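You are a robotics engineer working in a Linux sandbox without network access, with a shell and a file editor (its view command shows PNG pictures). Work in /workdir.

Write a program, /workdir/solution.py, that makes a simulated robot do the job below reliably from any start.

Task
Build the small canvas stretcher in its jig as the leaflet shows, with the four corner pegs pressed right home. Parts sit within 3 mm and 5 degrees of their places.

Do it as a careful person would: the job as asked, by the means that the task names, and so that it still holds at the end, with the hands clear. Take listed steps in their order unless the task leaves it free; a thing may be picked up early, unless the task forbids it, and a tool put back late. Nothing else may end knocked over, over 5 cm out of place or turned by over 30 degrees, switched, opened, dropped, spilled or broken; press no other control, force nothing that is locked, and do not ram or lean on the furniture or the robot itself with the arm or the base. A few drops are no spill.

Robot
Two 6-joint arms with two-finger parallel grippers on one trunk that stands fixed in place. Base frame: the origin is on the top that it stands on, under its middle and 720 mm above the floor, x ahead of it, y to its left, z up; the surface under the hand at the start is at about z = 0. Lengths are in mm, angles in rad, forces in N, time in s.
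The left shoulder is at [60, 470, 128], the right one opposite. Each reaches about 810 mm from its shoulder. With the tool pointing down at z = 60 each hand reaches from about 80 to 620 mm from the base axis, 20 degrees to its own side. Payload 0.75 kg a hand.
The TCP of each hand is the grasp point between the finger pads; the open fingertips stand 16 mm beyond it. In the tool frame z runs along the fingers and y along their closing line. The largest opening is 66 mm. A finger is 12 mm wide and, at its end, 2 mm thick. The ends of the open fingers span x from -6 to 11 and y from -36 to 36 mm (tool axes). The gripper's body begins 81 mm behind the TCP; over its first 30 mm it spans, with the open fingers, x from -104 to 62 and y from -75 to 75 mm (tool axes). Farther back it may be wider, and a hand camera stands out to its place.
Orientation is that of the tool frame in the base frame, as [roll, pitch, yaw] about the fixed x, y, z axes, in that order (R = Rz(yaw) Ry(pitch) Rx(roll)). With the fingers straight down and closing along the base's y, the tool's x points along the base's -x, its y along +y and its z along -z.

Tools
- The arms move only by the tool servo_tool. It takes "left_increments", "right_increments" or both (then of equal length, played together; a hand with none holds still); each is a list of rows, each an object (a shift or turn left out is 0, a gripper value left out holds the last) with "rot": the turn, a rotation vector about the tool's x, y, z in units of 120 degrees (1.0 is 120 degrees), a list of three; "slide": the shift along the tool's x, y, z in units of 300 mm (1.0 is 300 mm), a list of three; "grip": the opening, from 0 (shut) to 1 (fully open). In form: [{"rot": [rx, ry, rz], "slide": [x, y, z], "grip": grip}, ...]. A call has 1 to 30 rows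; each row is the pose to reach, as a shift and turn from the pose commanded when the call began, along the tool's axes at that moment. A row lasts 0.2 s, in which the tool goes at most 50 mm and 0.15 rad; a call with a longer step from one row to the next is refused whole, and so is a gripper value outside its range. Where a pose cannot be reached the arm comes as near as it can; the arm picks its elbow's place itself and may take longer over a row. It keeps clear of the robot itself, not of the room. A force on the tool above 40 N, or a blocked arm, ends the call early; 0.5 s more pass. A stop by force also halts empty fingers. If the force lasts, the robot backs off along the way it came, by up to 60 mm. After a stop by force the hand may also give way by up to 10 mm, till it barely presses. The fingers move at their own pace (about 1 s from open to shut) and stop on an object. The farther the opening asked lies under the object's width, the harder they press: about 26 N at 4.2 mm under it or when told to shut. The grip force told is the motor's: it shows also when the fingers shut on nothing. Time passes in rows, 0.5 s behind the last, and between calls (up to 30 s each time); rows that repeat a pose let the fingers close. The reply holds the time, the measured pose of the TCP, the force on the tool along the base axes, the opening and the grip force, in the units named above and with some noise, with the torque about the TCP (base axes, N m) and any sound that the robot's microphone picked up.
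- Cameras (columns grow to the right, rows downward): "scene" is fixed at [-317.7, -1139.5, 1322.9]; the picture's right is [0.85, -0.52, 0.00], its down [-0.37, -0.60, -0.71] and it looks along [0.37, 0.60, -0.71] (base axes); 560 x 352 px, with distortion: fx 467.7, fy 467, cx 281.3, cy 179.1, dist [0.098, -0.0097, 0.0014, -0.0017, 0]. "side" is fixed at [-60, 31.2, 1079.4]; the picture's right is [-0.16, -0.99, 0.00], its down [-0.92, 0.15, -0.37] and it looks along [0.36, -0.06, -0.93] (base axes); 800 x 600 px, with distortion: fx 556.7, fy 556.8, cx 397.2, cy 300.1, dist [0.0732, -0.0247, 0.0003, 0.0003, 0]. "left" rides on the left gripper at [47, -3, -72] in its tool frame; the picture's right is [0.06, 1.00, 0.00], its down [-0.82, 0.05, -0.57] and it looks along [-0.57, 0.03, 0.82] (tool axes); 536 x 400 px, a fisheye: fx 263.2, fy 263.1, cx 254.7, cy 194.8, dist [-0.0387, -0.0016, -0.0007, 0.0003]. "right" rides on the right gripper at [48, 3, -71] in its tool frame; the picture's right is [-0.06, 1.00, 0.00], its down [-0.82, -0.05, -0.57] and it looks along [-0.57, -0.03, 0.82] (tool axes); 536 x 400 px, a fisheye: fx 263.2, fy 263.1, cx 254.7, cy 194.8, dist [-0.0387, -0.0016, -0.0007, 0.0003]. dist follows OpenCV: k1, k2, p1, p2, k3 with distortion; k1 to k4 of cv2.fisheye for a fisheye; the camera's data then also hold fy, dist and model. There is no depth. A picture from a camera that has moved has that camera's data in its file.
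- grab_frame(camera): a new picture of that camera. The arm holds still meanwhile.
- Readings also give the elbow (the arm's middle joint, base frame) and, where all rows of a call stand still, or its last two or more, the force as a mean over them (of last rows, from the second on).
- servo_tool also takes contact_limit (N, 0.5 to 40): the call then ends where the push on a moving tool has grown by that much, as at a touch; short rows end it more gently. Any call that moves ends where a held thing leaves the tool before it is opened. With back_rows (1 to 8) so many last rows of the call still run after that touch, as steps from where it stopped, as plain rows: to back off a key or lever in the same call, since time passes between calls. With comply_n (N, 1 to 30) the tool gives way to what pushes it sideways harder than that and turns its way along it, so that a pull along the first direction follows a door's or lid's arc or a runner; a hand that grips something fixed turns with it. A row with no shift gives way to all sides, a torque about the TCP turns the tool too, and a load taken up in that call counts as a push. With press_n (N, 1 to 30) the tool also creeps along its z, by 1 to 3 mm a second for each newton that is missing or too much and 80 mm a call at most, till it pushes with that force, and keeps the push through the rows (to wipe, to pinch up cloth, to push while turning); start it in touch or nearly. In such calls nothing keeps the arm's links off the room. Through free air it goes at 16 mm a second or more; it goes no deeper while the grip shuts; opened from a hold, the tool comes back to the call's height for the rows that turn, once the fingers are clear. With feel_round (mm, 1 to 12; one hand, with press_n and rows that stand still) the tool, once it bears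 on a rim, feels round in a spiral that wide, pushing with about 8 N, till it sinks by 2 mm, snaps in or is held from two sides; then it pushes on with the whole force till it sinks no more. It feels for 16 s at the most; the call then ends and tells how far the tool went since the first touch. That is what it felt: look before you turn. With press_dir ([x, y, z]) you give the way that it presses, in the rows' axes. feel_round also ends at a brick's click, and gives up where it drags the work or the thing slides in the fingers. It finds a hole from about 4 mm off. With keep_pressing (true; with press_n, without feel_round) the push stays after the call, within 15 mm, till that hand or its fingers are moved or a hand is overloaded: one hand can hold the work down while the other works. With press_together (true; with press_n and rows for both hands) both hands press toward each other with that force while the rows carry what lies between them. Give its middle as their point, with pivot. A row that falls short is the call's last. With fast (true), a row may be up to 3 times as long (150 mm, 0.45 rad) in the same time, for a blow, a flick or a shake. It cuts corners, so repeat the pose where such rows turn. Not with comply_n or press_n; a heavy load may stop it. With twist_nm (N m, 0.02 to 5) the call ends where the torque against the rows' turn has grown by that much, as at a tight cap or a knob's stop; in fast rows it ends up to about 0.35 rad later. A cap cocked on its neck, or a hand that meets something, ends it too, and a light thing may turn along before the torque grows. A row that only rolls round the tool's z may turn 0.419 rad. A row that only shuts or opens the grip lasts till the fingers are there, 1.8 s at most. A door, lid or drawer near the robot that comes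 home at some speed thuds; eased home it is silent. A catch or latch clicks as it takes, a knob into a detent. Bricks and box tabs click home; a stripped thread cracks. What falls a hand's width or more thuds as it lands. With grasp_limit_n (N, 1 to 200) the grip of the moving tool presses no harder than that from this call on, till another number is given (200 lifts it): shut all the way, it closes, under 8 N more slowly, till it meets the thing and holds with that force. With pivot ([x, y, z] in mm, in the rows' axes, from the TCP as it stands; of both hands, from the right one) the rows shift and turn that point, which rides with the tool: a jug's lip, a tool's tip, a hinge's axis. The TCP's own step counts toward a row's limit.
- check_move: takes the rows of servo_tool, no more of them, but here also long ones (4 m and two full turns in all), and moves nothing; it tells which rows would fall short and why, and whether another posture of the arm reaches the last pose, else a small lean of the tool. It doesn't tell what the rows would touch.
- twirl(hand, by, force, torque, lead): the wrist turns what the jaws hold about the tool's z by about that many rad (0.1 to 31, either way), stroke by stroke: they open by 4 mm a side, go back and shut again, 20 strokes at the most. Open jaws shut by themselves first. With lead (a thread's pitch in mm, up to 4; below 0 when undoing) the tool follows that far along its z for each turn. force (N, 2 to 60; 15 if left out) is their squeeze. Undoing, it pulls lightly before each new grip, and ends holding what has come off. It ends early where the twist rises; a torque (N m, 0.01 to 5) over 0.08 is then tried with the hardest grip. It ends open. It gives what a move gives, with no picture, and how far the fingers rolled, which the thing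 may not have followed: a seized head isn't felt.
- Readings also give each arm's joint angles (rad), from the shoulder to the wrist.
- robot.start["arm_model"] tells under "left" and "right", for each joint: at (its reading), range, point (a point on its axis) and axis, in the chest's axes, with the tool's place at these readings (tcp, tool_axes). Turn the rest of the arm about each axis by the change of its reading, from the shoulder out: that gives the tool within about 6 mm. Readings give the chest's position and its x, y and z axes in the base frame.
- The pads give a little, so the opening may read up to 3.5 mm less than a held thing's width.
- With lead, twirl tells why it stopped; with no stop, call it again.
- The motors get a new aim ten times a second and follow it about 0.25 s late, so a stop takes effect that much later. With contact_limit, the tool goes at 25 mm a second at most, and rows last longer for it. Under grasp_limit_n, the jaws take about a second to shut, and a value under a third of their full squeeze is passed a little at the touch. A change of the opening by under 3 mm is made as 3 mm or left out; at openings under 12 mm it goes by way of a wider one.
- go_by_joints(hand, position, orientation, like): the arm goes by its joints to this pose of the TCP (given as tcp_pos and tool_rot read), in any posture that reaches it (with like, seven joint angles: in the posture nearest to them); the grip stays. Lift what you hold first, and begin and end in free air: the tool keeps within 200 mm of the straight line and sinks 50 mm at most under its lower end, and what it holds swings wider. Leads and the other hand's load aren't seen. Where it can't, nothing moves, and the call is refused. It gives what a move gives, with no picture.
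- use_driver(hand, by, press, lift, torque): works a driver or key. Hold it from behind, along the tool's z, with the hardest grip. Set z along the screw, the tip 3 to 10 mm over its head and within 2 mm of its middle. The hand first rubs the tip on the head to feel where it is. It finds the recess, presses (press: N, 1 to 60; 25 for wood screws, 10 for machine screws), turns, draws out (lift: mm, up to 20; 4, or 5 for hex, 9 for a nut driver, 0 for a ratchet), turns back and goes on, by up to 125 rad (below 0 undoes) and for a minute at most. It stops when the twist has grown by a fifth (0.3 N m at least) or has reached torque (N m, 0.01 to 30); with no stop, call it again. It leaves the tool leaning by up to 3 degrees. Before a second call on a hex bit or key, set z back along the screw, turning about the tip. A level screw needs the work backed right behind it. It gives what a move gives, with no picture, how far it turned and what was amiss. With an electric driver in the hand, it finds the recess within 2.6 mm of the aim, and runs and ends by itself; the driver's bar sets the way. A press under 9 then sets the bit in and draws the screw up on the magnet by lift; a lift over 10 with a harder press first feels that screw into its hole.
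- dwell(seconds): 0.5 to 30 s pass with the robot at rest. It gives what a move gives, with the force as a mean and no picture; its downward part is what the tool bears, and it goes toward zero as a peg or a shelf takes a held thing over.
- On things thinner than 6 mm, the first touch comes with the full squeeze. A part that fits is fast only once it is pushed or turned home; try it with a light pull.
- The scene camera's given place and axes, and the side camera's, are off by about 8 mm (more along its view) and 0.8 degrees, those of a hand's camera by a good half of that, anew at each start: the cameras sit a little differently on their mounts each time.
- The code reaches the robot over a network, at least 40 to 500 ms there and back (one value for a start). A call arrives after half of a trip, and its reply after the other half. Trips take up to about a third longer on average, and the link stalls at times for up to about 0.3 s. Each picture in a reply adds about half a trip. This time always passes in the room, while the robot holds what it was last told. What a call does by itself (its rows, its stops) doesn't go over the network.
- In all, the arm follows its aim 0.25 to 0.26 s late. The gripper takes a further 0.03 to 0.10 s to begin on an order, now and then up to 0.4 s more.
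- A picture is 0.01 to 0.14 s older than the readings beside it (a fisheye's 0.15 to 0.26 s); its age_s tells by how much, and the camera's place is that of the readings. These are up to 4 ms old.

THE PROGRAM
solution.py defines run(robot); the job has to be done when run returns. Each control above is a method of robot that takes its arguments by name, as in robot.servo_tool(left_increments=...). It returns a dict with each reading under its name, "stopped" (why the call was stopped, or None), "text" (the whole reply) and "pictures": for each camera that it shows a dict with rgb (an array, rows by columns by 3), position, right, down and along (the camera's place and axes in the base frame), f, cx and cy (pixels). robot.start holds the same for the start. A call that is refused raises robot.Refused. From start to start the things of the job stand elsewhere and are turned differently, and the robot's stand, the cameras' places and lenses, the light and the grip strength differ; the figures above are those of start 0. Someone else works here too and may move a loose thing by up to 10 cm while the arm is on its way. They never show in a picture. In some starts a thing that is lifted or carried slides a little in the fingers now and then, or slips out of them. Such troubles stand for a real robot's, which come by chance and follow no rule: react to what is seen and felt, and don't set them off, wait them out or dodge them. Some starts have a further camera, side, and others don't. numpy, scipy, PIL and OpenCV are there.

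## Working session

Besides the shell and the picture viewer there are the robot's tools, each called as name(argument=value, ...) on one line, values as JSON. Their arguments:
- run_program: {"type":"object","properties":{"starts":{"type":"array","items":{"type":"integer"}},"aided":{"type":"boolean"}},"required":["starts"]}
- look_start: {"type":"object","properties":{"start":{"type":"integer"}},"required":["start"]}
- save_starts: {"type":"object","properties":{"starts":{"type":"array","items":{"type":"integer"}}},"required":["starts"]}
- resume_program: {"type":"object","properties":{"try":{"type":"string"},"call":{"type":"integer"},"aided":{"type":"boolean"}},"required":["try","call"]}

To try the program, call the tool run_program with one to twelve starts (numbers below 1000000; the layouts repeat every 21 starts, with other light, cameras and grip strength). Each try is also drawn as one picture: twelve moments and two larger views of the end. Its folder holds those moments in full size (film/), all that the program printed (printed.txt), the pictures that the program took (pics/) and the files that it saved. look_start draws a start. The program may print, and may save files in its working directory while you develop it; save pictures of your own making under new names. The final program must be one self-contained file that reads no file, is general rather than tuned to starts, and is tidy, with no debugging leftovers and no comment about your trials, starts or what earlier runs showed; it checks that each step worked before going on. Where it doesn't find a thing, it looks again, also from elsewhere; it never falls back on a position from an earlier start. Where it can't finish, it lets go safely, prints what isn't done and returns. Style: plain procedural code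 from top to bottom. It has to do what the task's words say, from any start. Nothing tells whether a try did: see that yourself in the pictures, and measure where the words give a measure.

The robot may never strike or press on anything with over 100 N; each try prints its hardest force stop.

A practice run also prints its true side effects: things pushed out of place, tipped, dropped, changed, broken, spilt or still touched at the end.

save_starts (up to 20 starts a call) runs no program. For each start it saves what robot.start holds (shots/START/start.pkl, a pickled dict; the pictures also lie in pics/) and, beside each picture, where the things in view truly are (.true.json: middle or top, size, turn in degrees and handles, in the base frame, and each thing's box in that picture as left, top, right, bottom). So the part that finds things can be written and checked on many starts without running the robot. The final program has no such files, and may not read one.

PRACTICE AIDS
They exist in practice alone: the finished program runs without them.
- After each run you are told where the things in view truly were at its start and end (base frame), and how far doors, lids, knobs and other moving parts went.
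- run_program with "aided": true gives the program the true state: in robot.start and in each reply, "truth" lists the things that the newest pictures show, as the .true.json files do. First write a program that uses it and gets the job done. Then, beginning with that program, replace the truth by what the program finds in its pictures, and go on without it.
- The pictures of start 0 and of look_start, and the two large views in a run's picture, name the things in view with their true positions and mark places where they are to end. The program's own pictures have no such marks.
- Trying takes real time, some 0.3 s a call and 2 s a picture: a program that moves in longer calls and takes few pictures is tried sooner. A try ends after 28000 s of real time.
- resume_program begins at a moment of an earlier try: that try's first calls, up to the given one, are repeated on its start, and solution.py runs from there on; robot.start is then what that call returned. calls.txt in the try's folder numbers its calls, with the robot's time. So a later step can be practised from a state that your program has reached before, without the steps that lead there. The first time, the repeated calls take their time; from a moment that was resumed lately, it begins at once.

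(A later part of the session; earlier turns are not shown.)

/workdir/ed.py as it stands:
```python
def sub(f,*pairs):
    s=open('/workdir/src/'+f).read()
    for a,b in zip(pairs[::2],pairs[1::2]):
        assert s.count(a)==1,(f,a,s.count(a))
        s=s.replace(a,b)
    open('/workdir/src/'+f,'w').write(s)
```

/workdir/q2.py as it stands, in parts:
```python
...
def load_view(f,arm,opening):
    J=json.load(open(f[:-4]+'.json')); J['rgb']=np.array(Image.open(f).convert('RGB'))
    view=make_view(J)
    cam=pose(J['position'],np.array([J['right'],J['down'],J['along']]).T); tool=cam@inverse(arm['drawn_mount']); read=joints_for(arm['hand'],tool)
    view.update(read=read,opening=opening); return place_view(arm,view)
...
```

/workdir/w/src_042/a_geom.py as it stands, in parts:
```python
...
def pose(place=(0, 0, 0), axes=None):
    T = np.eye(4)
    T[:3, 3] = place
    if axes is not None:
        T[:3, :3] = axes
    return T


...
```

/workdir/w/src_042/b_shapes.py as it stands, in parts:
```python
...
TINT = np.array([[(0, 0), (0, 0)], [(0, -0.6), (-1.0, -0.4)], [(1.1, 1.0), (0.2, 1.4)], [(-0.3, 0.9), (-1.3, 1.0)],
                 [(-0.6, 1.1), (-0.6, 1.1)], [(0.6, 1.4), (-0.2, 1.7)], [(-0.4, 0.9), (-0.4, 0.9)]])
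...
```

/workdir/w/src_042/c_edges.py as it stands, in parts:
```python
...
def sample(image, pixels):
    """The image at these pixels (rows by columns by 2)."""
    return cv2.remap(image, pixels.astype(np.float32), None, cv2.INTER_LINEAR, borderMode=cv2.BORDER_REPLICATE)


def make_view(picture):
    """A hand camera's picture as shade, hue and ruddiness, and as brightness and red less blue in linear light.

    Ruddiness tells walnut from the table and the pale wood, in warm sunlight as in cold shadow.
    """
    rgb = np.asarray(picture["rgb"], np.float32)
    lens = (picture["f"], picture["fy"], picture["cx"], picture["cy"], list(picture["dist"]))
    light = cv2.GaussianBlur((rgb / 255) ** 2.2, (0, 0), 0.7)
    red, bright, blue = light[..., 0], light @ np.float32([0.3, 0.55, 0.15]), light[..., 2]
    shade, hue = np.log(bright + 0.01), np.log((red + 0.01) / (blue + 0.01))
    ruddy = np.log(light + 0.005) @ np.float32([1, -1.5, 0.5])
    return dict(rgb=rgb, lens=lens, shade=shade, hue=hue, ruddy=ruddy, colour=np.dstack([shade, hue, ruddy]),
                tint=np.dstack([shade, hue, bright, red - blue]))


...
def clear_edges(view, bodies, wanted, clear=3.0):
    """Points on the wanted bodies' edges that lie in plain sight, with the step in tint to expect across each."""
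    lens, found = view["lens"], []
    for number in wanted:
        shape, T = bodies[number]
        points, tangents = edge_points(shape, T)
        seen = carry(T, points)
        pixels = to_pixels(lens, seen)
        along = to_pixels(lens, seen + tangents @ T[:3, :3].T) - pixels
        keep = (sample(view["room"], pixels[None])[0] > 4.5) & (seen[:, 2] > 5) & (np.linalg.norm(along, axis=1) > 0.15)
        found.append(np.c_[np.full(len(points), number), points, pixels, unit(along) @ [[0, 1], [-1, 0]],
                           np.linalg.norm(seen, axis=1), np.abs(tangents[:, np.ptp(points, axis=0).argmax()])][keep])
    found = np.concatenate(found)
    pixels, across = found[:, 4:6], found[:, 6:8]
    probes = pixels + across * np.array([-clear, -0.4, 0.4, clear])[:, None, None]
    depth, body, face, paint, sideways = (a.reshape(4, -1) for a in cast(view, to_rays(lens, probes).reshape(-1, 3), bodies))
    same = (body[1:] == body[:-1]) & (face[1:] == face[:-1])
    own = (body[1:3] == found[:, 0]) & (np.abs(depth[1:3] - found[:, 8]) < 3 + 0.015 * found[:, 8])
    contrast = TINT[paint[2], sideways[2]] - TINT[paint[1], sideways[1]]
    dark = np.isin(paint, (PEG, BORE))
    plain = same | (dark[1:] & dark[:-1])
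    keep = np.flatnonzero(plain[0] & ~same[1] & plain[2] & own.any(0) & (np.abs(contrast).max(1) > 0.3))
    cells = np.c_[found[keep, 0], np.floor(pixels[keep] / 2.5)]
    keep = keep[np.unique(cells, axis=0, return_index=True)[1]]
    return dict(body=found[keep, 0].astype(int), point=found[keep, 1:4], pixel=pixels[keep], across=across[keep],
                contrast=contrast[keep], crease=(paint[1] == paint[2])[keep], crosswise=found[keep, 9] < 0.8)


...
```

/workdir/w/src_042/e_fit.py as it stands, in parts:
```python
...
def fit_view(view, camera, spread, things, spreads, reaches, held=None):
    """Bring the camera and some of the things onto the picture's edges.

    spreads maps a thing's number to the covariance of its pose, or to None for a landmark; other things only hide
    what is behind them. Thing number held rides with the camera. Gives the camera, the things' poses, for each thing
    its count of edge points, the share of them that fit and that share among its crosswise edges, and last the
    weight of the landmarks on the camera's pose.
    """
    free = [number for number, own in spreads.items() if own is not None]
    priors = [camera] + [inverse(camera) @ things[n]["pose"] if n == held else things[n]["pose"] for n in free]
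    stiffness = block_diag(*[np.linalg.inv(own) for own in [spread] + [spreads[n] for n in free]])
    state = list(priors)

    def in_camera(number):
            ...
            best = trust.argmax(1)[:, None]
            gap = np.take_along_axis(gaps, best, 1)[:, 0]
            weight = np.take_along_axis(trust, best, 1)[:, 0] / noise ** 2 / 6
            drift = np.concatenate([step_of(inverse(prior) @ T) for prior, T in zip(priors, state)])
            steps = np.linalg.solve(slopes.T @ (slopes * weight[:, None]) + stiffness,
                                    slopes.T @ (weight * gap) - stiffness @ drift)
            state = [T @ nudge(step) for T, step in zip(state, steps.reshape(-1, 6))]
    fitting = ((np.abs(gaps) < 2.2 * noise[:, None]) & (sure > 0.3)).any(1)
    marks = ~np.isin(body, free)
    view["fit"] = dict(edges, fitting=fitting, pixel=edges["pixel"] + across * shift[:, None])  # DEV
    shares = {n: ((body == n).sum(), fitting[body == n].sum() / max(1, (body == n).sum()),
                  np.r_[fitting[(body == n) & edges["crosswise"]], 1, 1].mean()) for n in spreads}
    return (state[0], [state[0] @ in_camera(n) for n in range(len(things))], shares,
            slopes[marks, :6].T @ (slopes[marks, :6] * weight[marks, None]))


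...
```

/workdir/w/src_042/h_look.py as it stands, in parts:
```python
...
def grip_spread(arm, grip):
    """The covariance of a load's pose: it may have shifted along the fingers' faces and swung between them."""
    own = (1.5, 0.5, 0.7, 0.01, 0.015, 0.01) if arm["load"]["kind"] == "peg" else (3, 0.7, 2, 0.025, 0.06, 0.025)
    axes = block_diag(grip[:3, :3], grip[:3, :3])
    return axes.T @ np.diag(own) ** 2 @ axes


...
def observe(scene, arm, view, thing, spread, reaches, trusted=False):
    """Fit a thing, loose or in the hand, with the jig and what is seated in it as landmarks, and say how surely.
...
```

View /workdir/w/m.png

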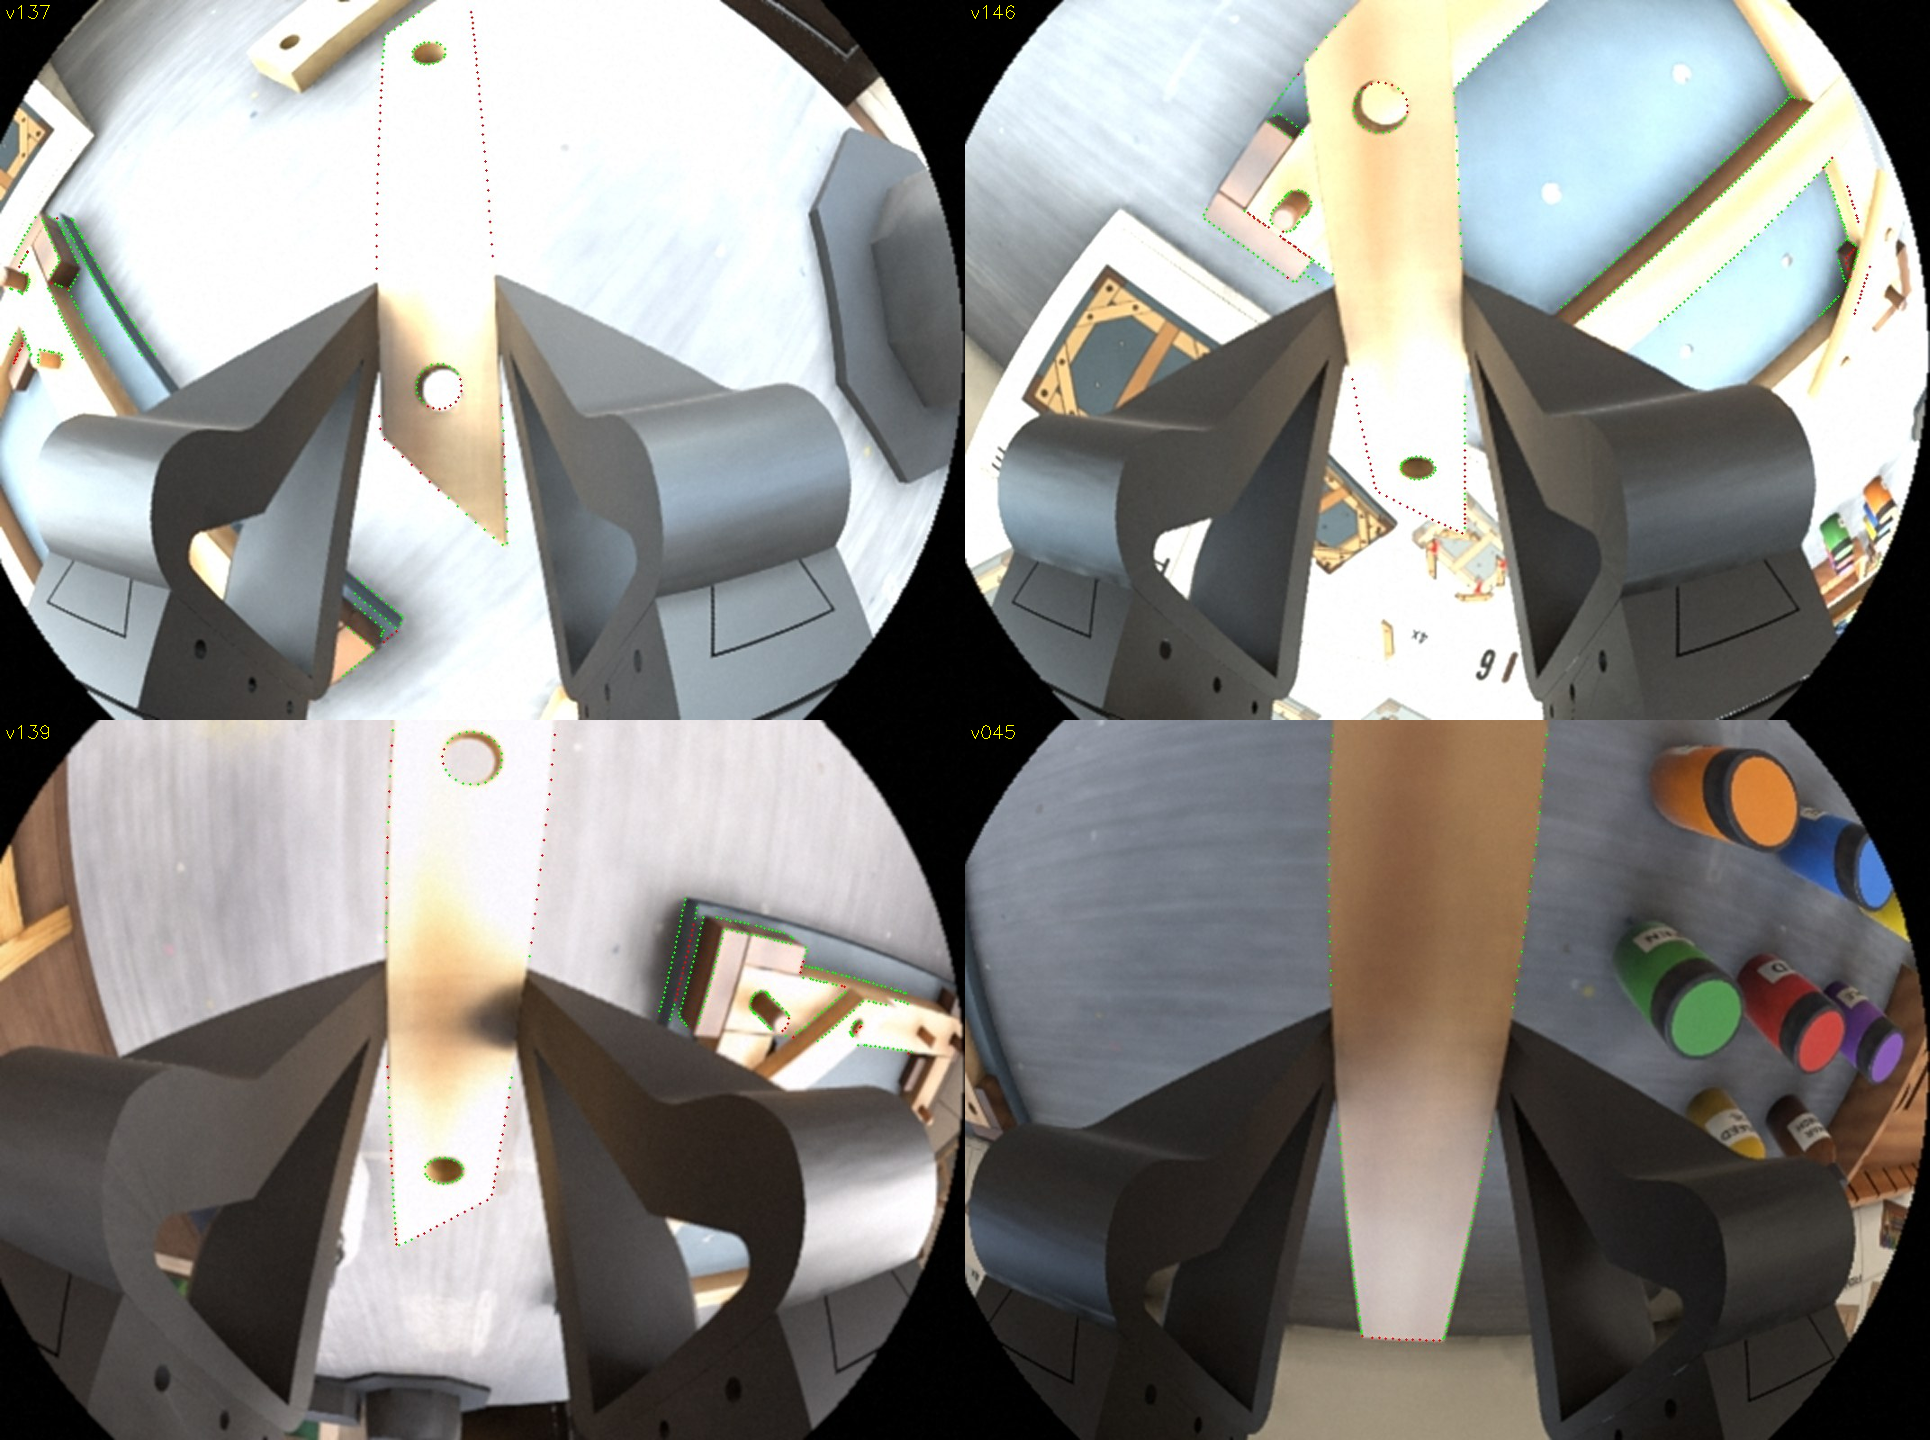

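```bash
cd /workdir; python3 - <<'E'
import glob,cv2,numpy as np
for run in sorted(glob.glob('runs/042_*')+glob.glob('runs/040_*')):
    out=[]
    for h in('left','right'):
        fs=sorted(glob.glob(f'{run}/pics/*_{h}.png'))[::6][:20]
        ims=np.array([cv2.GaussianBlur(cv2.imread(f),(0,0),1.5)[...,::-1] for f in fs])
        top=np.percentile(ims.reshape(len(ims),-1,3),99.8,axis=1)
        out.append(f"{h} max {top.max(0).round()} med {np.median(top,0).round()} white {((ims.min(-1)>215).mean()*100):.1f}%")
    print(run[5:],*out)
E
```

```text
040_start100 left max [226. 240. 247.] med [211. 209. 213.] white 0.2% right max [255. 255. 255.] med [255. 254. 249.] white 4.1%
040_start101 left max [255. 255. 255.] med [255. 255. 252.] white 7.3% right max [255. 255. 253.] med [254. 249. 224.] white 1.9%
040_start102 left max [255. 255. 248.] med [245. 246. 231.] white 0.7% right max [255. 254. 252.] med [254. 240. 207.] white 0.2%
040_start103 left max [255. 255. 254.] med [255. 249. 225.] white 1.4% right max [255. 255. 255.] med [251. 246. 238.] white 2.8%
040_start104 left max [255. 255. 231.] med [242. 221. 194.] white 0.1% right max [255. 255. 255.] med [255. 255. 228.] white 2.5%
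040_start83 left max [255. 255. 255.] med [255. 254. 254.] white 6.6% right max [255. 255. 255.] med [255. 254. 238.] white 3.2%
040_start93 left max [255. 255. 254.] med [253. 248. 241.] white 2.1% right max [255. 255. 255.] med [255. 254. 243.] white 2.7%
040_start94 left max [255. 255. 248.] med [254. 238. 208.] white 0.5% right max [255. 254. 255.] med [251. 238. 216.] white 1.0%
040_start95 left max [255. 255. 255.] med [240. 240. 236.] white 3.4% right max [255. 255. 255.] med [255. 255. 249.] white 7.1%
040_start96 left max [254. 241. 227.] med [239. 224. 216.] white 0.3% right max [255. 255. 255.] med [255. 254. 246.] white 3.3%
040_start97 left max [255. 255. 254.] med [254. 246. 229.] white 2.3% right max [255. 255. 255.] med [255. 255. 248.] white 9.2%
040_start98 left max [255. 255. 248.] med [250. 244. 232.] white 1.1% right max [255. 255. 254.] med [247. 235. 214.] white 0.7%
042_start105 left max [255. 255. 255.] med [254. 246. 224.] white 1.0% right max [255. 255. 255.] med [255. 254. 246.] white 4.3%
042_start106 left max [255. 255. 254.] med [240. 241. 228.] white 0.6% right max [255. 255. 255.] med [255. 254. 223.] white 2.2%
042_start107 left max [255. 255. 255.] med [255. 254. 240.] white 3.2% right max [255. 255. 255.] med [249. 243. 240.] white 6.3%
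042_start108 left max [255. 255. 247.] med [251. 237. 210.] white 0.2% right max [255. 255. 254.] med [254. 253. 236.] white 1.8%
042_start109 left max [255. 255. 255.] med [255. 254. 250.] white 3.8% right max [255. 255. 255.] med [255. 255. 255.] white 6.4%
042_start110 left max [255. 255. 255.] med [250. 255. 254.] white 8.2% right max [255. 255. 255.] med [255. 255. 255.] white 26.8%
042_start111 left max [255. 255. 240.] med [246. 241. 206.] white 0.4% right max [255. 255. 255.] med [255. 255. 252.] white 4.3%
042_start112 left max [255. 255. 255.] med [255. 255. 248.] white 5.8% right max [255. 253. 236.] med [248. 231. 206.] white 0.6%
042_start113 left max [255. 244. 239.] med [241. 226. 205.] white 0.1% right max [255. 255. 255.] med [254. 248. 242.] white 2.4%
042_start114 left max [255. 255. 255.] med [255. 253. 249.] white 2.9% right max [236. 230. 236.] med [216. 210. 198.] white 0.2%
042_start115 left max [255. 255. 255.] med [255. 255. 254.] white 4.7% right max [253. 254. 255.] med [233. 243. 237.] white 1.2%
042_start116 left max [241. 233. 227.] med [219. 220. 200.] white 0.1% right max [255. 255. 255.] med [255. 254. 248.] white 2.7%
```

```bash
cd /workdir; PYTHONPATH=. python3 - <<'E'
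from ed import sub
sub('c_edges.py','''    Ruddiness tells walnut from the table and the pale wood, in warm sunlight as in cold shadow.
''','''    Ruddiness tells walnut from the table and the pale wood, in warm sunlight as in cold shadow. Glare is where all is white.
''',
'''                tint=np.dstack([shade, hue, bright, red - blue]))''',
'''                tint=np.dstack([shade, hue, bright, red - blue]), glare=np.float32(cv2.erode(rgb.min(2), np.ones((5, 5))) > 195))''',
'''                contrast=contrast[keep], crease=(paint[1] == paint[2])[keep], crosswise=found[keep, 9] < 0.8)''',
'''                contrast=contrast[keep], crease=(paint[1] == paint[2])[keep], crosswise=found[keep, 9] < 0.8,
                pale=(TINT[paint[1:3], sideways[1:3], 0] >= 0).all(0)[keep])''')
sub('e_fit.py','''    marks = ~np.isin(body, free)
''','''    counted = fitting | ~edges["pale"] | (sample(view["glare"], edges["pixel"][None])[0] < 0.5)
    marks = ~np.isin(body, free)
''',
'''    shares = {n: ((body == n).sum(), fitting[body == n].sum() / max(1, (body == n).sum()),
                  np.r_[fitting[(body == n) & edges["crosswise"]], 1, 1].mean()) for n in spreads}
''','''    shares = {n: (own.sum(), fitting[own].sum() / max(1, own.sum()), np.r_[fitting[own & edges["crosswise"]], 1, 1].mean())
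              for n in spreads for own in [counted & (body == n)]}
''',
'''    its count of edge points, the share''','''    its count of edge points not lost in glare, the share''')
E
sed -n '/^def fit_view/,/^    """$/p' src/e_fit.py
cat > r4.py <<'E'
from q2 import *
import re
for run in sorted(glob.glob('runs/04[02]_*')+glob.glob('runs/038_*')):
    run=run[5:]
    for l in open(f'runs/{run}/log.txt'):
        if 'SETBACK' in l and 'not seen in the fingers' in l:
            n=int(l.split()[0]); _,s=pickle.load(open(f'runs/{run}/s{n}.pkl','rb'))
            arm=[a for a in s['arms'] if a['load']][0]
            calls=[int(l.split()[0]) for l in open(f'runs/{run}/calls.txt') if 'grab_frame' in l]
            fs=[f for f in sorted(glob.glob(f'runs/{run}/pics/*.png'),key=lambda f:int(os.path.basename(f).split('_')[0])) if '/000_' not in f]
            f=[f for c,f in zip(calls,fs) if c<=n][-1]
            v=load_view(f,arm,arm['opening']); print(run,n,end=' ')
            print('   ->',observe(s,arm,v,arm['load'],grip_spread(arm,arm['grip']),(8,5,3,2)))
E
python3 r4.py | cut -c1-120
```

```text
def fit_view(view, camera, spread, things, spreads, reaches, held=None):
    """Bring the camera and some of the things onto the picture's edges.

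    spreads maps a thing's number to the covariance of its pose, or to None for a landmark; other things only hide
    what is behind them. Thing number held rides with the camera. Gives the camera, the things' poses, for each thing
    its count of edge points not lost in glare, the share of them that fit and that share among its crosswise edges, and last the
    weight of the landmarks on the camera's pose.
    """
038_start67 227 observe cross cr:122/0.70/0.21 cam [0. 0. 0. 0. 0. 0.] thing [ 0.24  0.   -0.   -0.01  0.02  0.  ]
   -> 0.37811791383219956
038_start77 334 observe cross cr:122/0.70/0.43 cam [0. 0. 0. 0. 0. 0.] thing [-0.13 -0.    0.03  0.    0.    0.  ]
   -> 0.5856009070294784
040_start101 283 observe cross cr:121/0.68/0.36 cam [ 0.08 -0.06  0.03  0.02  0.02  0.02] thing [ 0.25 -0.11 -0.05 -0.02
   -> 0.5165142857142857
042_start107 234 observe cross cr:120/0.87/0.43 cam [0. 0. 0. 0. 0. 0.] thing [ 0.04  0.01  0.04  0.01 -0.01 -0.  ]
   -> 0.5857142857142856
042_start109 648 observe brace br:83/0.87/1.00 ji:125/0.85/1.00 sh:71/0.93/0.85 br:42/1.00/1.00 pe:21/0.81/0.60 cam [-0.
   -> 0.864367816091954
042_start110 769 observe brace br:83/0.69/0.71 ji:181/0.92/0.99 sh:63/0.98/0.94 cam [-1.4   0.83 -0.3  -0.31 -0.1   0.01
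   -> 0.6919540229885058
042_start110 810 observe brace br:86/0.80/0.79 ji:83/0.78/0.83 cr:168/0.99/1.00 lo:37/0.73/1.00 sh:40/0.75/0.41 cam [-0.
   -> 0.8022222222222223
042_start110 818 observe brace br:92/0.73/0.72 ji:84/0.88/0.90 cr:167/1.00/1.00 lo:46/0.70/1.00 sh:41/0.95/0.88 cam [-0.
   -> 0.7312500000000001
042_start113 268 observe cross cr:123/0.90/0.15 cam [ 0.  0.  0. -0.  0.  0.] thing [-0.   -0.    0.02  0.    0.01  0.  
   -> 0.31947304663840104
```

```bash
cd /workdir; PYTHONPATH=. python3 - <<'E'
from ed import sub
sub('e_fit.py','''    its count of edge points not lost in glare, the share of them that fit and that share among its crosswise edges, and last the
    weight of the landmarks on the camera's pose.''','''    its count of edge points not lost in glare, the share of them that fit and that share among its crosswise edges,
    and last the weight of the landmarks on the camera's pose.''')
E
sed -n '196,226p' runs/042_start110/log.txt | cut -c1-200; python3 mont.py w/m.png 2 0.8 runs/042_start110/v06[5678].jpg; grep -h "set down" runs/04[02]_*/log.txt runs/038*/log.txt | python3 -c "
import sys,re,numpy as np
R=[[float(x) for x in re.findall(r'-?[\d.]+',l.split('set down')[1])] for l in sys.stdin]; R=np.array(R); print(len(R)); print(np.sort(R[:,2])[-25:]); print(np.sort(R[:,8])[-12:])"
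```

```text
373 633 observe peg pe:22/1.00/1.00 ji:181/0.98/0.98 cr:84/1.00/1.00 lo:66/0.95/0.92 sh:129/0.91/1.00 cam [-0.11 -0.65  0.29  0.19  0.12 -0.1 ] thing [-0.33 -0.09  0.01  0.31  0.98  0.  ] #61
373 633 seated? [-0.33 -0.09  0.01  0.31  0.98  0.  ]
375 633 MOVE peg right [ 502.   -470.35    5.  ] [ 100.   -159.66   18.  ] False 30 60 3.59
378 650 SAG right [ 0.13  0.12  2.07 -0.5   0.54 -2.25] [ 2.99 15.7  11.23  3.52  3.81  0.6 ] 2.61
379 650 observe peg pe:61/1.00/1.00 cam [ 0.14  0.06  0.91 -0.11  0.07  0.01] thing [-0.01  0.24  0.83  2.13  0.    0.  ] #62
379 650 match 1.0 1.00 [ 0.    0.18  0.45  2.    0.   -0.  ]
381 655 SAG right [ 0.14  0.19  2.1  -0.62  0.47 -2.08] [ 3.12 14.33  6.61  7.83  0.01 -3.49] 2.56
382 658 SAG right [ 0.14  0.19  2.1  -0.62  0.47 -2.08] [ 0.4  12.27  7.44  8.52  4.26 -5.95] 1.22
383 658 observe peg pe:64/1.00/1.00 cam [ 0.29  0.01  0.46 -0.06  0.05  0.04] thing [-0.   -0.23  0.08 -0.03  0.    0.  ] #63
383 658 match 1.0 1.00 [ 0.   -0.7   0.85  0.    0.    0.  ]
383 658 near [ 0.4  -1.9  25.35]
384 661 at grasp [ 0.14 -0.62 -0.52] [ 1.5  0.  -1.1]
386 664 closed [ 2.05  4.5  -0.59] [-2.1  0.2  4.9] 8.70
388 668 lifted [0.6 0.7 0.4] 8.70
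389 668 observe peg pe:41/1.00/1.00 cam [0. 0. 0. 0. 0. 0.] thing [ 0.23  0.09 -0.46  0.04 -0.08 -0.  ] #64
393 678 observe peg pe:38/0.74/0.64 ji:247/0.95/0.82 cr:108/0.67/0.77 sh:85/0.68/0.88 lo:241/0.83/0.75 lo:48/0.79/0.69 sh:60/0.85/1.00 cam [ 1.46  0.22 -0.55  0.14  0.07  0.06] thing [-0.47  1.76 -0.2
395 684 SAG right [ 2.    0.33  2.14 -0.92  1.4   2.53] [-0.54 10.78  9.21  3.91 -1.1   1.41] 0.32
396 684 observe peg pe:37/0.76/0.60 ji:179/0.97/0.81 cr:46/0.72/0.71 lo:177/0.89/0.64 lo:25/0.76/0.82 cam [ 1.18  0.73 -1.32  0.27  0.17  0.06] thing [-1.4   1.66 -0.08  0.08  0.23  0.19] #66
398 690 SAG right [ 2.    0.38  2.14 -0.93  1.37  2.57] [ 3.63  9.48  1.44 -6.8   7.29  1.2 ] 5.12
399 690 observe peg pe:42/0.86/0.75 ji:103/0.99/0.94 lo:48/0.62/0.65 lo:38/0.97/1.00 cam [ 1.27 -0.81 -0.82 -0.08  0.19  0.02] thing [-0.66  1.75 -1.04 -0.06 -0.11  0.19] #67
400 693 set down [ 3.67  4.56  7.5  -0.82 -2.57  1.06] [ 0.2 -0.4 19. ]
406 701 observe peg pe:44/0.14/0.54 ji:261/0.94/0.82 cr:95/0.64/0.65 sh:82/0.68/0.84 lo:238/0.83/0.73 lo:43/0.81/0.74 sh:46/0.72/0.96 cam [ 1.35  0.56 -0.61  0.13  0.15  0.08] thing [-0.88  3.84 -0.01
406 701 SETBACK a corner peg is not where it was
452 773 peg 0.75 [ 104. -155.   18.] 0.13
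452 773 brace 0.40 [  76. -251.    0.] 0.60
452 773 brace 0.32 [496. 457.   0.] 0.16
452 773 brace 0.27 [223. 462.  -0.] 0.38
452 773 brace 0.10 [  76. -251.    0.] 0.60
452 773 brace 0.02 [496. 457.   0.] 0.16
452 773 brace -0.03 [223. 462.  -0.] 0.38
452 773 brace -0.04 [226. 459.  -0.] 0.40
194
[  2.05   2.13   2.15   2.33   2.34   2.44   2.45   2.66   2.8    2.87
   3.22   3.27   3.42   3.9    4.     4.     7.5   44.5   58.31  72.08
  85.92  99.15 113.59 127.7  142.23]
[10.6 10.7 10.7 11.  11.1 11.3 12.5 12.7 13.3 17.5 17.7 19. ]
```

View /workdir/w/m.png

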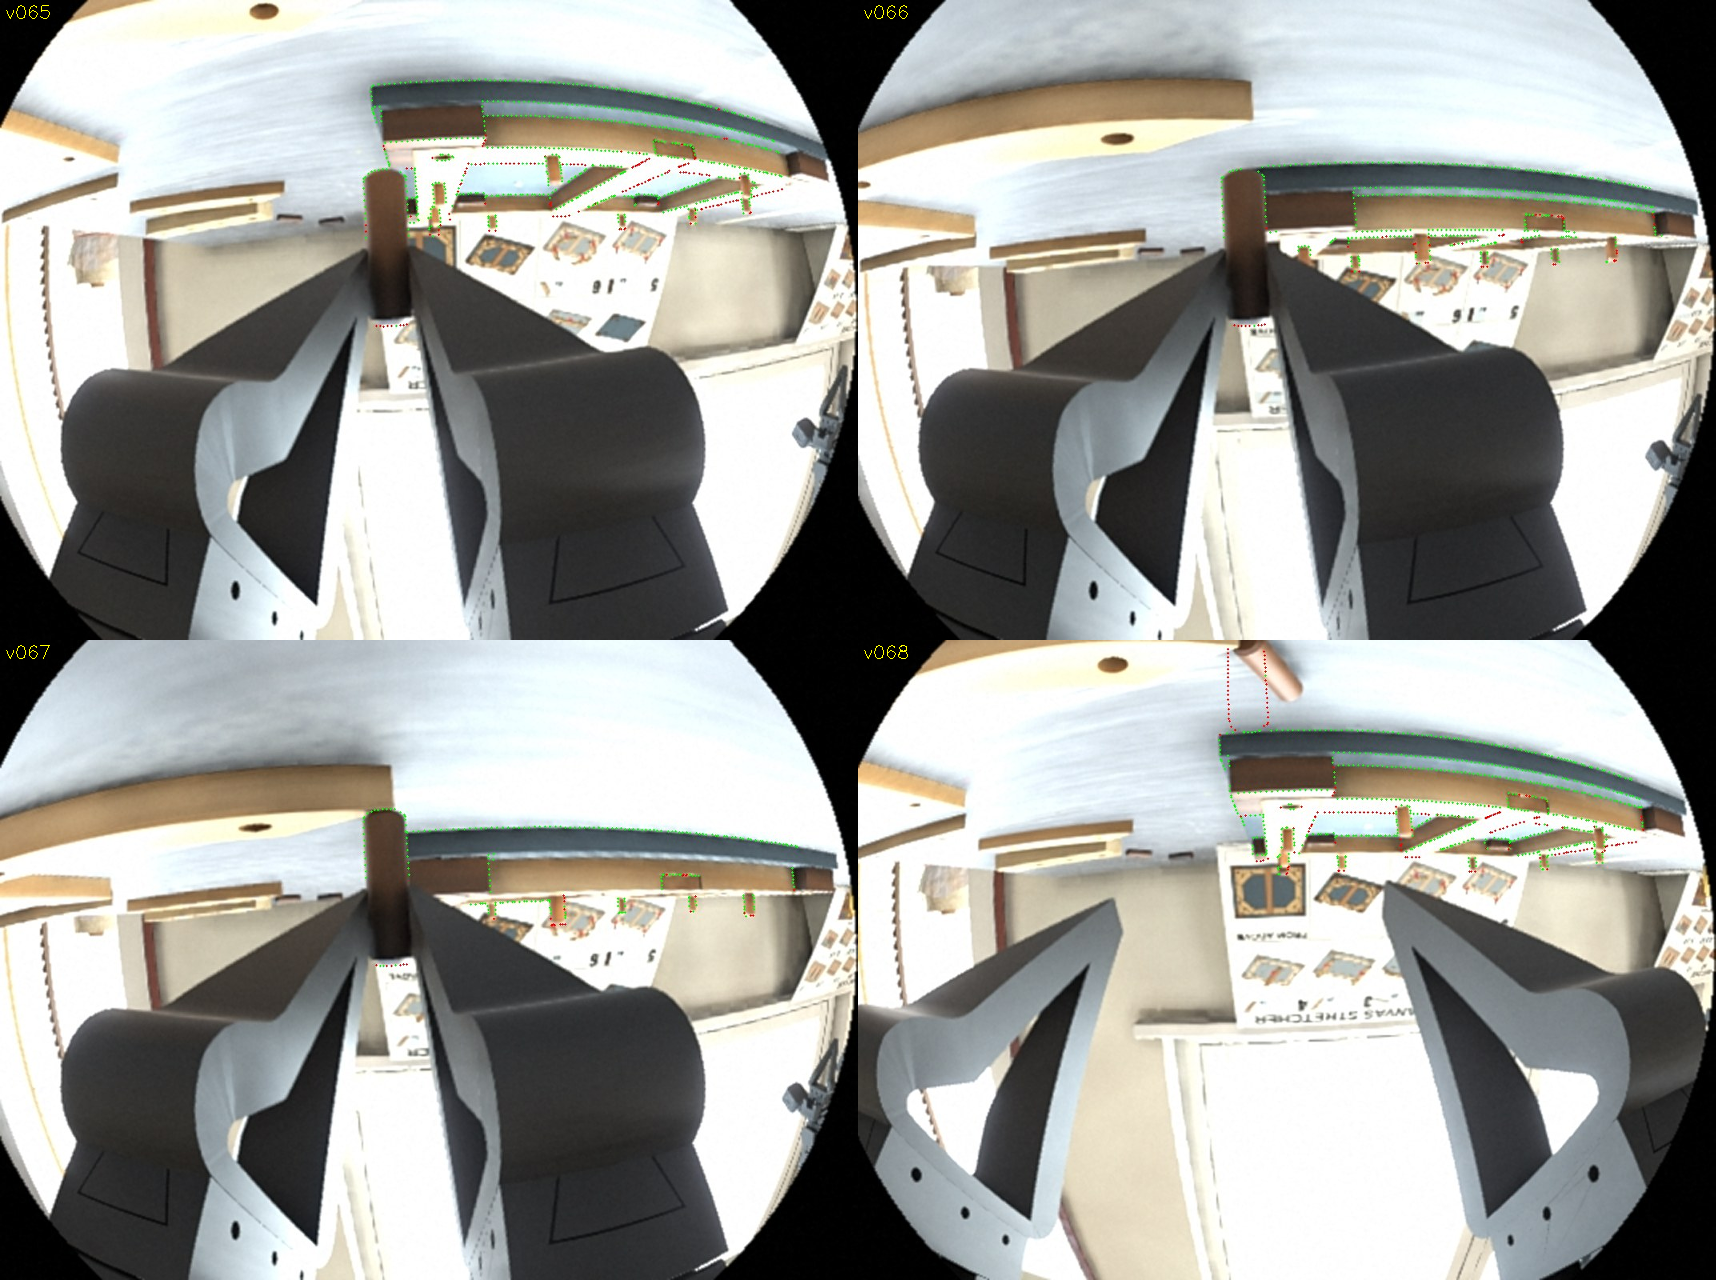

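```bash
cd /workdir && ls && cat fin.sh mk.sh && wc -l src/*.py && cat src/k_job.py
```

```text
an3.py
ba.py
ba2.py
cal.py
crop.py
dev.py
devhead.py
e2.py
e3.py
e4.py
ed.py
embed.py
ev.sh
fin.sh
fing.py
fing2.py
k2.py
kfit.py
kin.py
lg.sh
mk.sh
mont.py
p1.py
p10.py
p2.py
p3.py
p4.py
p5.py
p6.py
p7.py
p8.py
p9.py
pics
q1.py
q2.py
q3.py
q4.py
q5.py
q6.py
r1.py
r2.py
r3.py
r4.py
rect.py
rs.sh
runs
shots
solution.py
src
st1.py
start0
t1.py
t2.py
t3.py
t4.py
t5.py
t6.py
t7.py
t8.py
t9.py
w
x1.py
x2.py
x3.py
x4.py
x5.py
x6.py
x7.py
x8.py
#!/bin/bash
# tidy build
cat src/*.py | grep -v -E '^\s*(LOG|SAVE)\(|# DEV$' > ${1:-solution.py}; python3 -m pyflakes ${1:-solution.py} 2>/dev/null; python3 -c "import ast;ast.parse(open('${1:-solution.py}').read())"; wc ${1:-solution.py}
#!/bin/bash
cat src/*.py devhead.py "$@" > solution.py; python3 -m pyflakes solution.py 2>/dev/null | grep -v "imported but"; python3 -c "import ast;ast.parse(open('solution.py').read())"
    65 src/a_geom.py
    80 src/b_shapes.py
   161 src/c_edges.py
   189 src/d_arm.py
   177 src/e_fit.py
   325 src/f_find.py
   408 src/g_plan.py
   284 src/h_look.py
   137 src/i_pick.py
   134 src/j_seat.py
   107 src/k_job.py
  2067 total


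# ---------------------------------------------------------------- the job

ORDER = ("long", "short", "cross", "peg", "brace")
PATIENCE = 30


def vetted_move(robot, scene, kind):
    """The best next move whose poses pass the robot's own check."""
    for _ in range(40):
        move = next_move(scene, kind)
        arm = move["arm"]
        make_room(robot, scene, arm)
        poses = [move["put"]] if arm["load"] else [move["pick"], move["put"]]
        barred = [(T, 20) for T in poses if not robot_reaches(robot, arm, T)]
        if not barred:
            return move
        arm["failed"] += barred
    raise Setback(f"no {NAME[kind]} is within reach")


def make_move(robot, scene, kind):
    """Take a part and seat it, or put it at a stopover. A pose at which that goes wrong stays in disfavour."""
    move = vetted_move(robot, scene, kind)
    arm, thing = move["arm"], move["thing"]
    LOG("MOVE", thing["kind"], arm["hand"], thing["pose"][:3, 3], move["goal"][:3, 3], move["seating"], LEAN(move["pick"]), LEAN(move["put"]), move["cost"])
    arm["snapped"] = False
    if not arm["load"]:
        arm["failed"].append((move["pick"], 1.5))
        hover = raised(move["pick"], HOVER)
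        travel(robot, scene, arm, hover, widest(scene, hover, move["opening"]))
        settle(robot, arm, hover)
        if not (move["seating"] and lies_in(thing, move["goal"])):
            pick(robot, scene, move)
        arm["failed"].pop()
    arm["failed"].append((move["put"], 1.5))
    if move["seating"]:
        if arm["load"]:
            put_in(robot, scene, arm, move["goal"])
        make_sure(robot, scene, arm, thing, move["goal"])
    else:
        set_down(robot, scene, arm, move["goal"])
    arm["failed"].pop()
    SAVE(scene)


def back_off(robot, scene, arm, keep):
    """After a setback, get a hand up into free air. It keeps its load if it may and if that has given little trouble."""
    if arm["load"] and not is_holding(arm):
        arm["load"]["pose"] = tool_now(arm) @ arm["grip"]
        forget(scene, arm["load"])
        arm["load"] = None
    with contextlib.suppress(Setback):
        if not arm["load"]:
            set_fingers(robot, arm, arm["opening"] + 8)
        height = tool_now(arm)[2, 3]
        if height < 130:
            go_straight(robot, arm, above(scene, arm, tool_now(arm), 70, np.clip(80 - height, 0, HOVER)), 0.2)
    renew_aim(robot, arm)
    if arm["load"]:
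        arm["load"]["pose"] = tool_now(arm) @ arm["grip"]
        arm["mishaps"] += 1
        if arm["mishaps"] > 3 or not keep:
            lay_aside(robot, scene, arm)


def build(robot, scene):
    """Go on with the job from wherever it stands."""
    if not scene["things"]:
        set_up(robot, scene)
    elif not any(arm["load"] for arm in scene["arms"]):
        take_stock(robot, scene)
    while short_of(scene["things"]) and scene["rounds"] < 2 and not any(arm["load"] for arm in scene["arms"]):
        take_stock(robot, scene)
    SAVE(scene)
    for kind in ORDER:
        while open_places(scene, kind):
            make_move(robot, scene, kind)


def run(robot):
    arms = [make_arm(robot, hand) for hand in HANDS]
    trunk = np.concatenate([column((0, 0), 52, 0, 55), column((-20, 0), 50, 55, 500)])
    scene = dict(arms=arms, things=[], lost=[], rounds=0, room=trunk)
    troubles = (Setback, robot.Refused, ValueError)  # the last from a fit that has nothing to go on
    for _ in range(PATIENCE):
        try:
            for arm in arms:
                back_off(robot, scene, arm, True)
            build(robot, scene)
            break
        except troubles as trouble:
            print(f"Setback: {trouble}")
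            LOG("CRASH", traceback.format_exc()) if isinstance(trouble, ValueError) else None
            LOG("SETBACK", trouble)
            SAVE(scene)
    for arm in arms:
        try:
            back_off(robot, scene, arm, False)
            park(robot, scene, arm)
        except troubles as trouble:
            print(f"The {arm['hand']} hand could not be parked: {trouble}")
    undone = [f"{count} x {NAME[kind]}" for kind in ORDER
              if (count := COUNT[kind] - sum(thing["kind"] == kind and "seated" in thing for thing in scene["things"]))]
    print("Not done: " + ", ".join(undone) if undone else "The stretcher is built.")
    LOG("END", undone)
```

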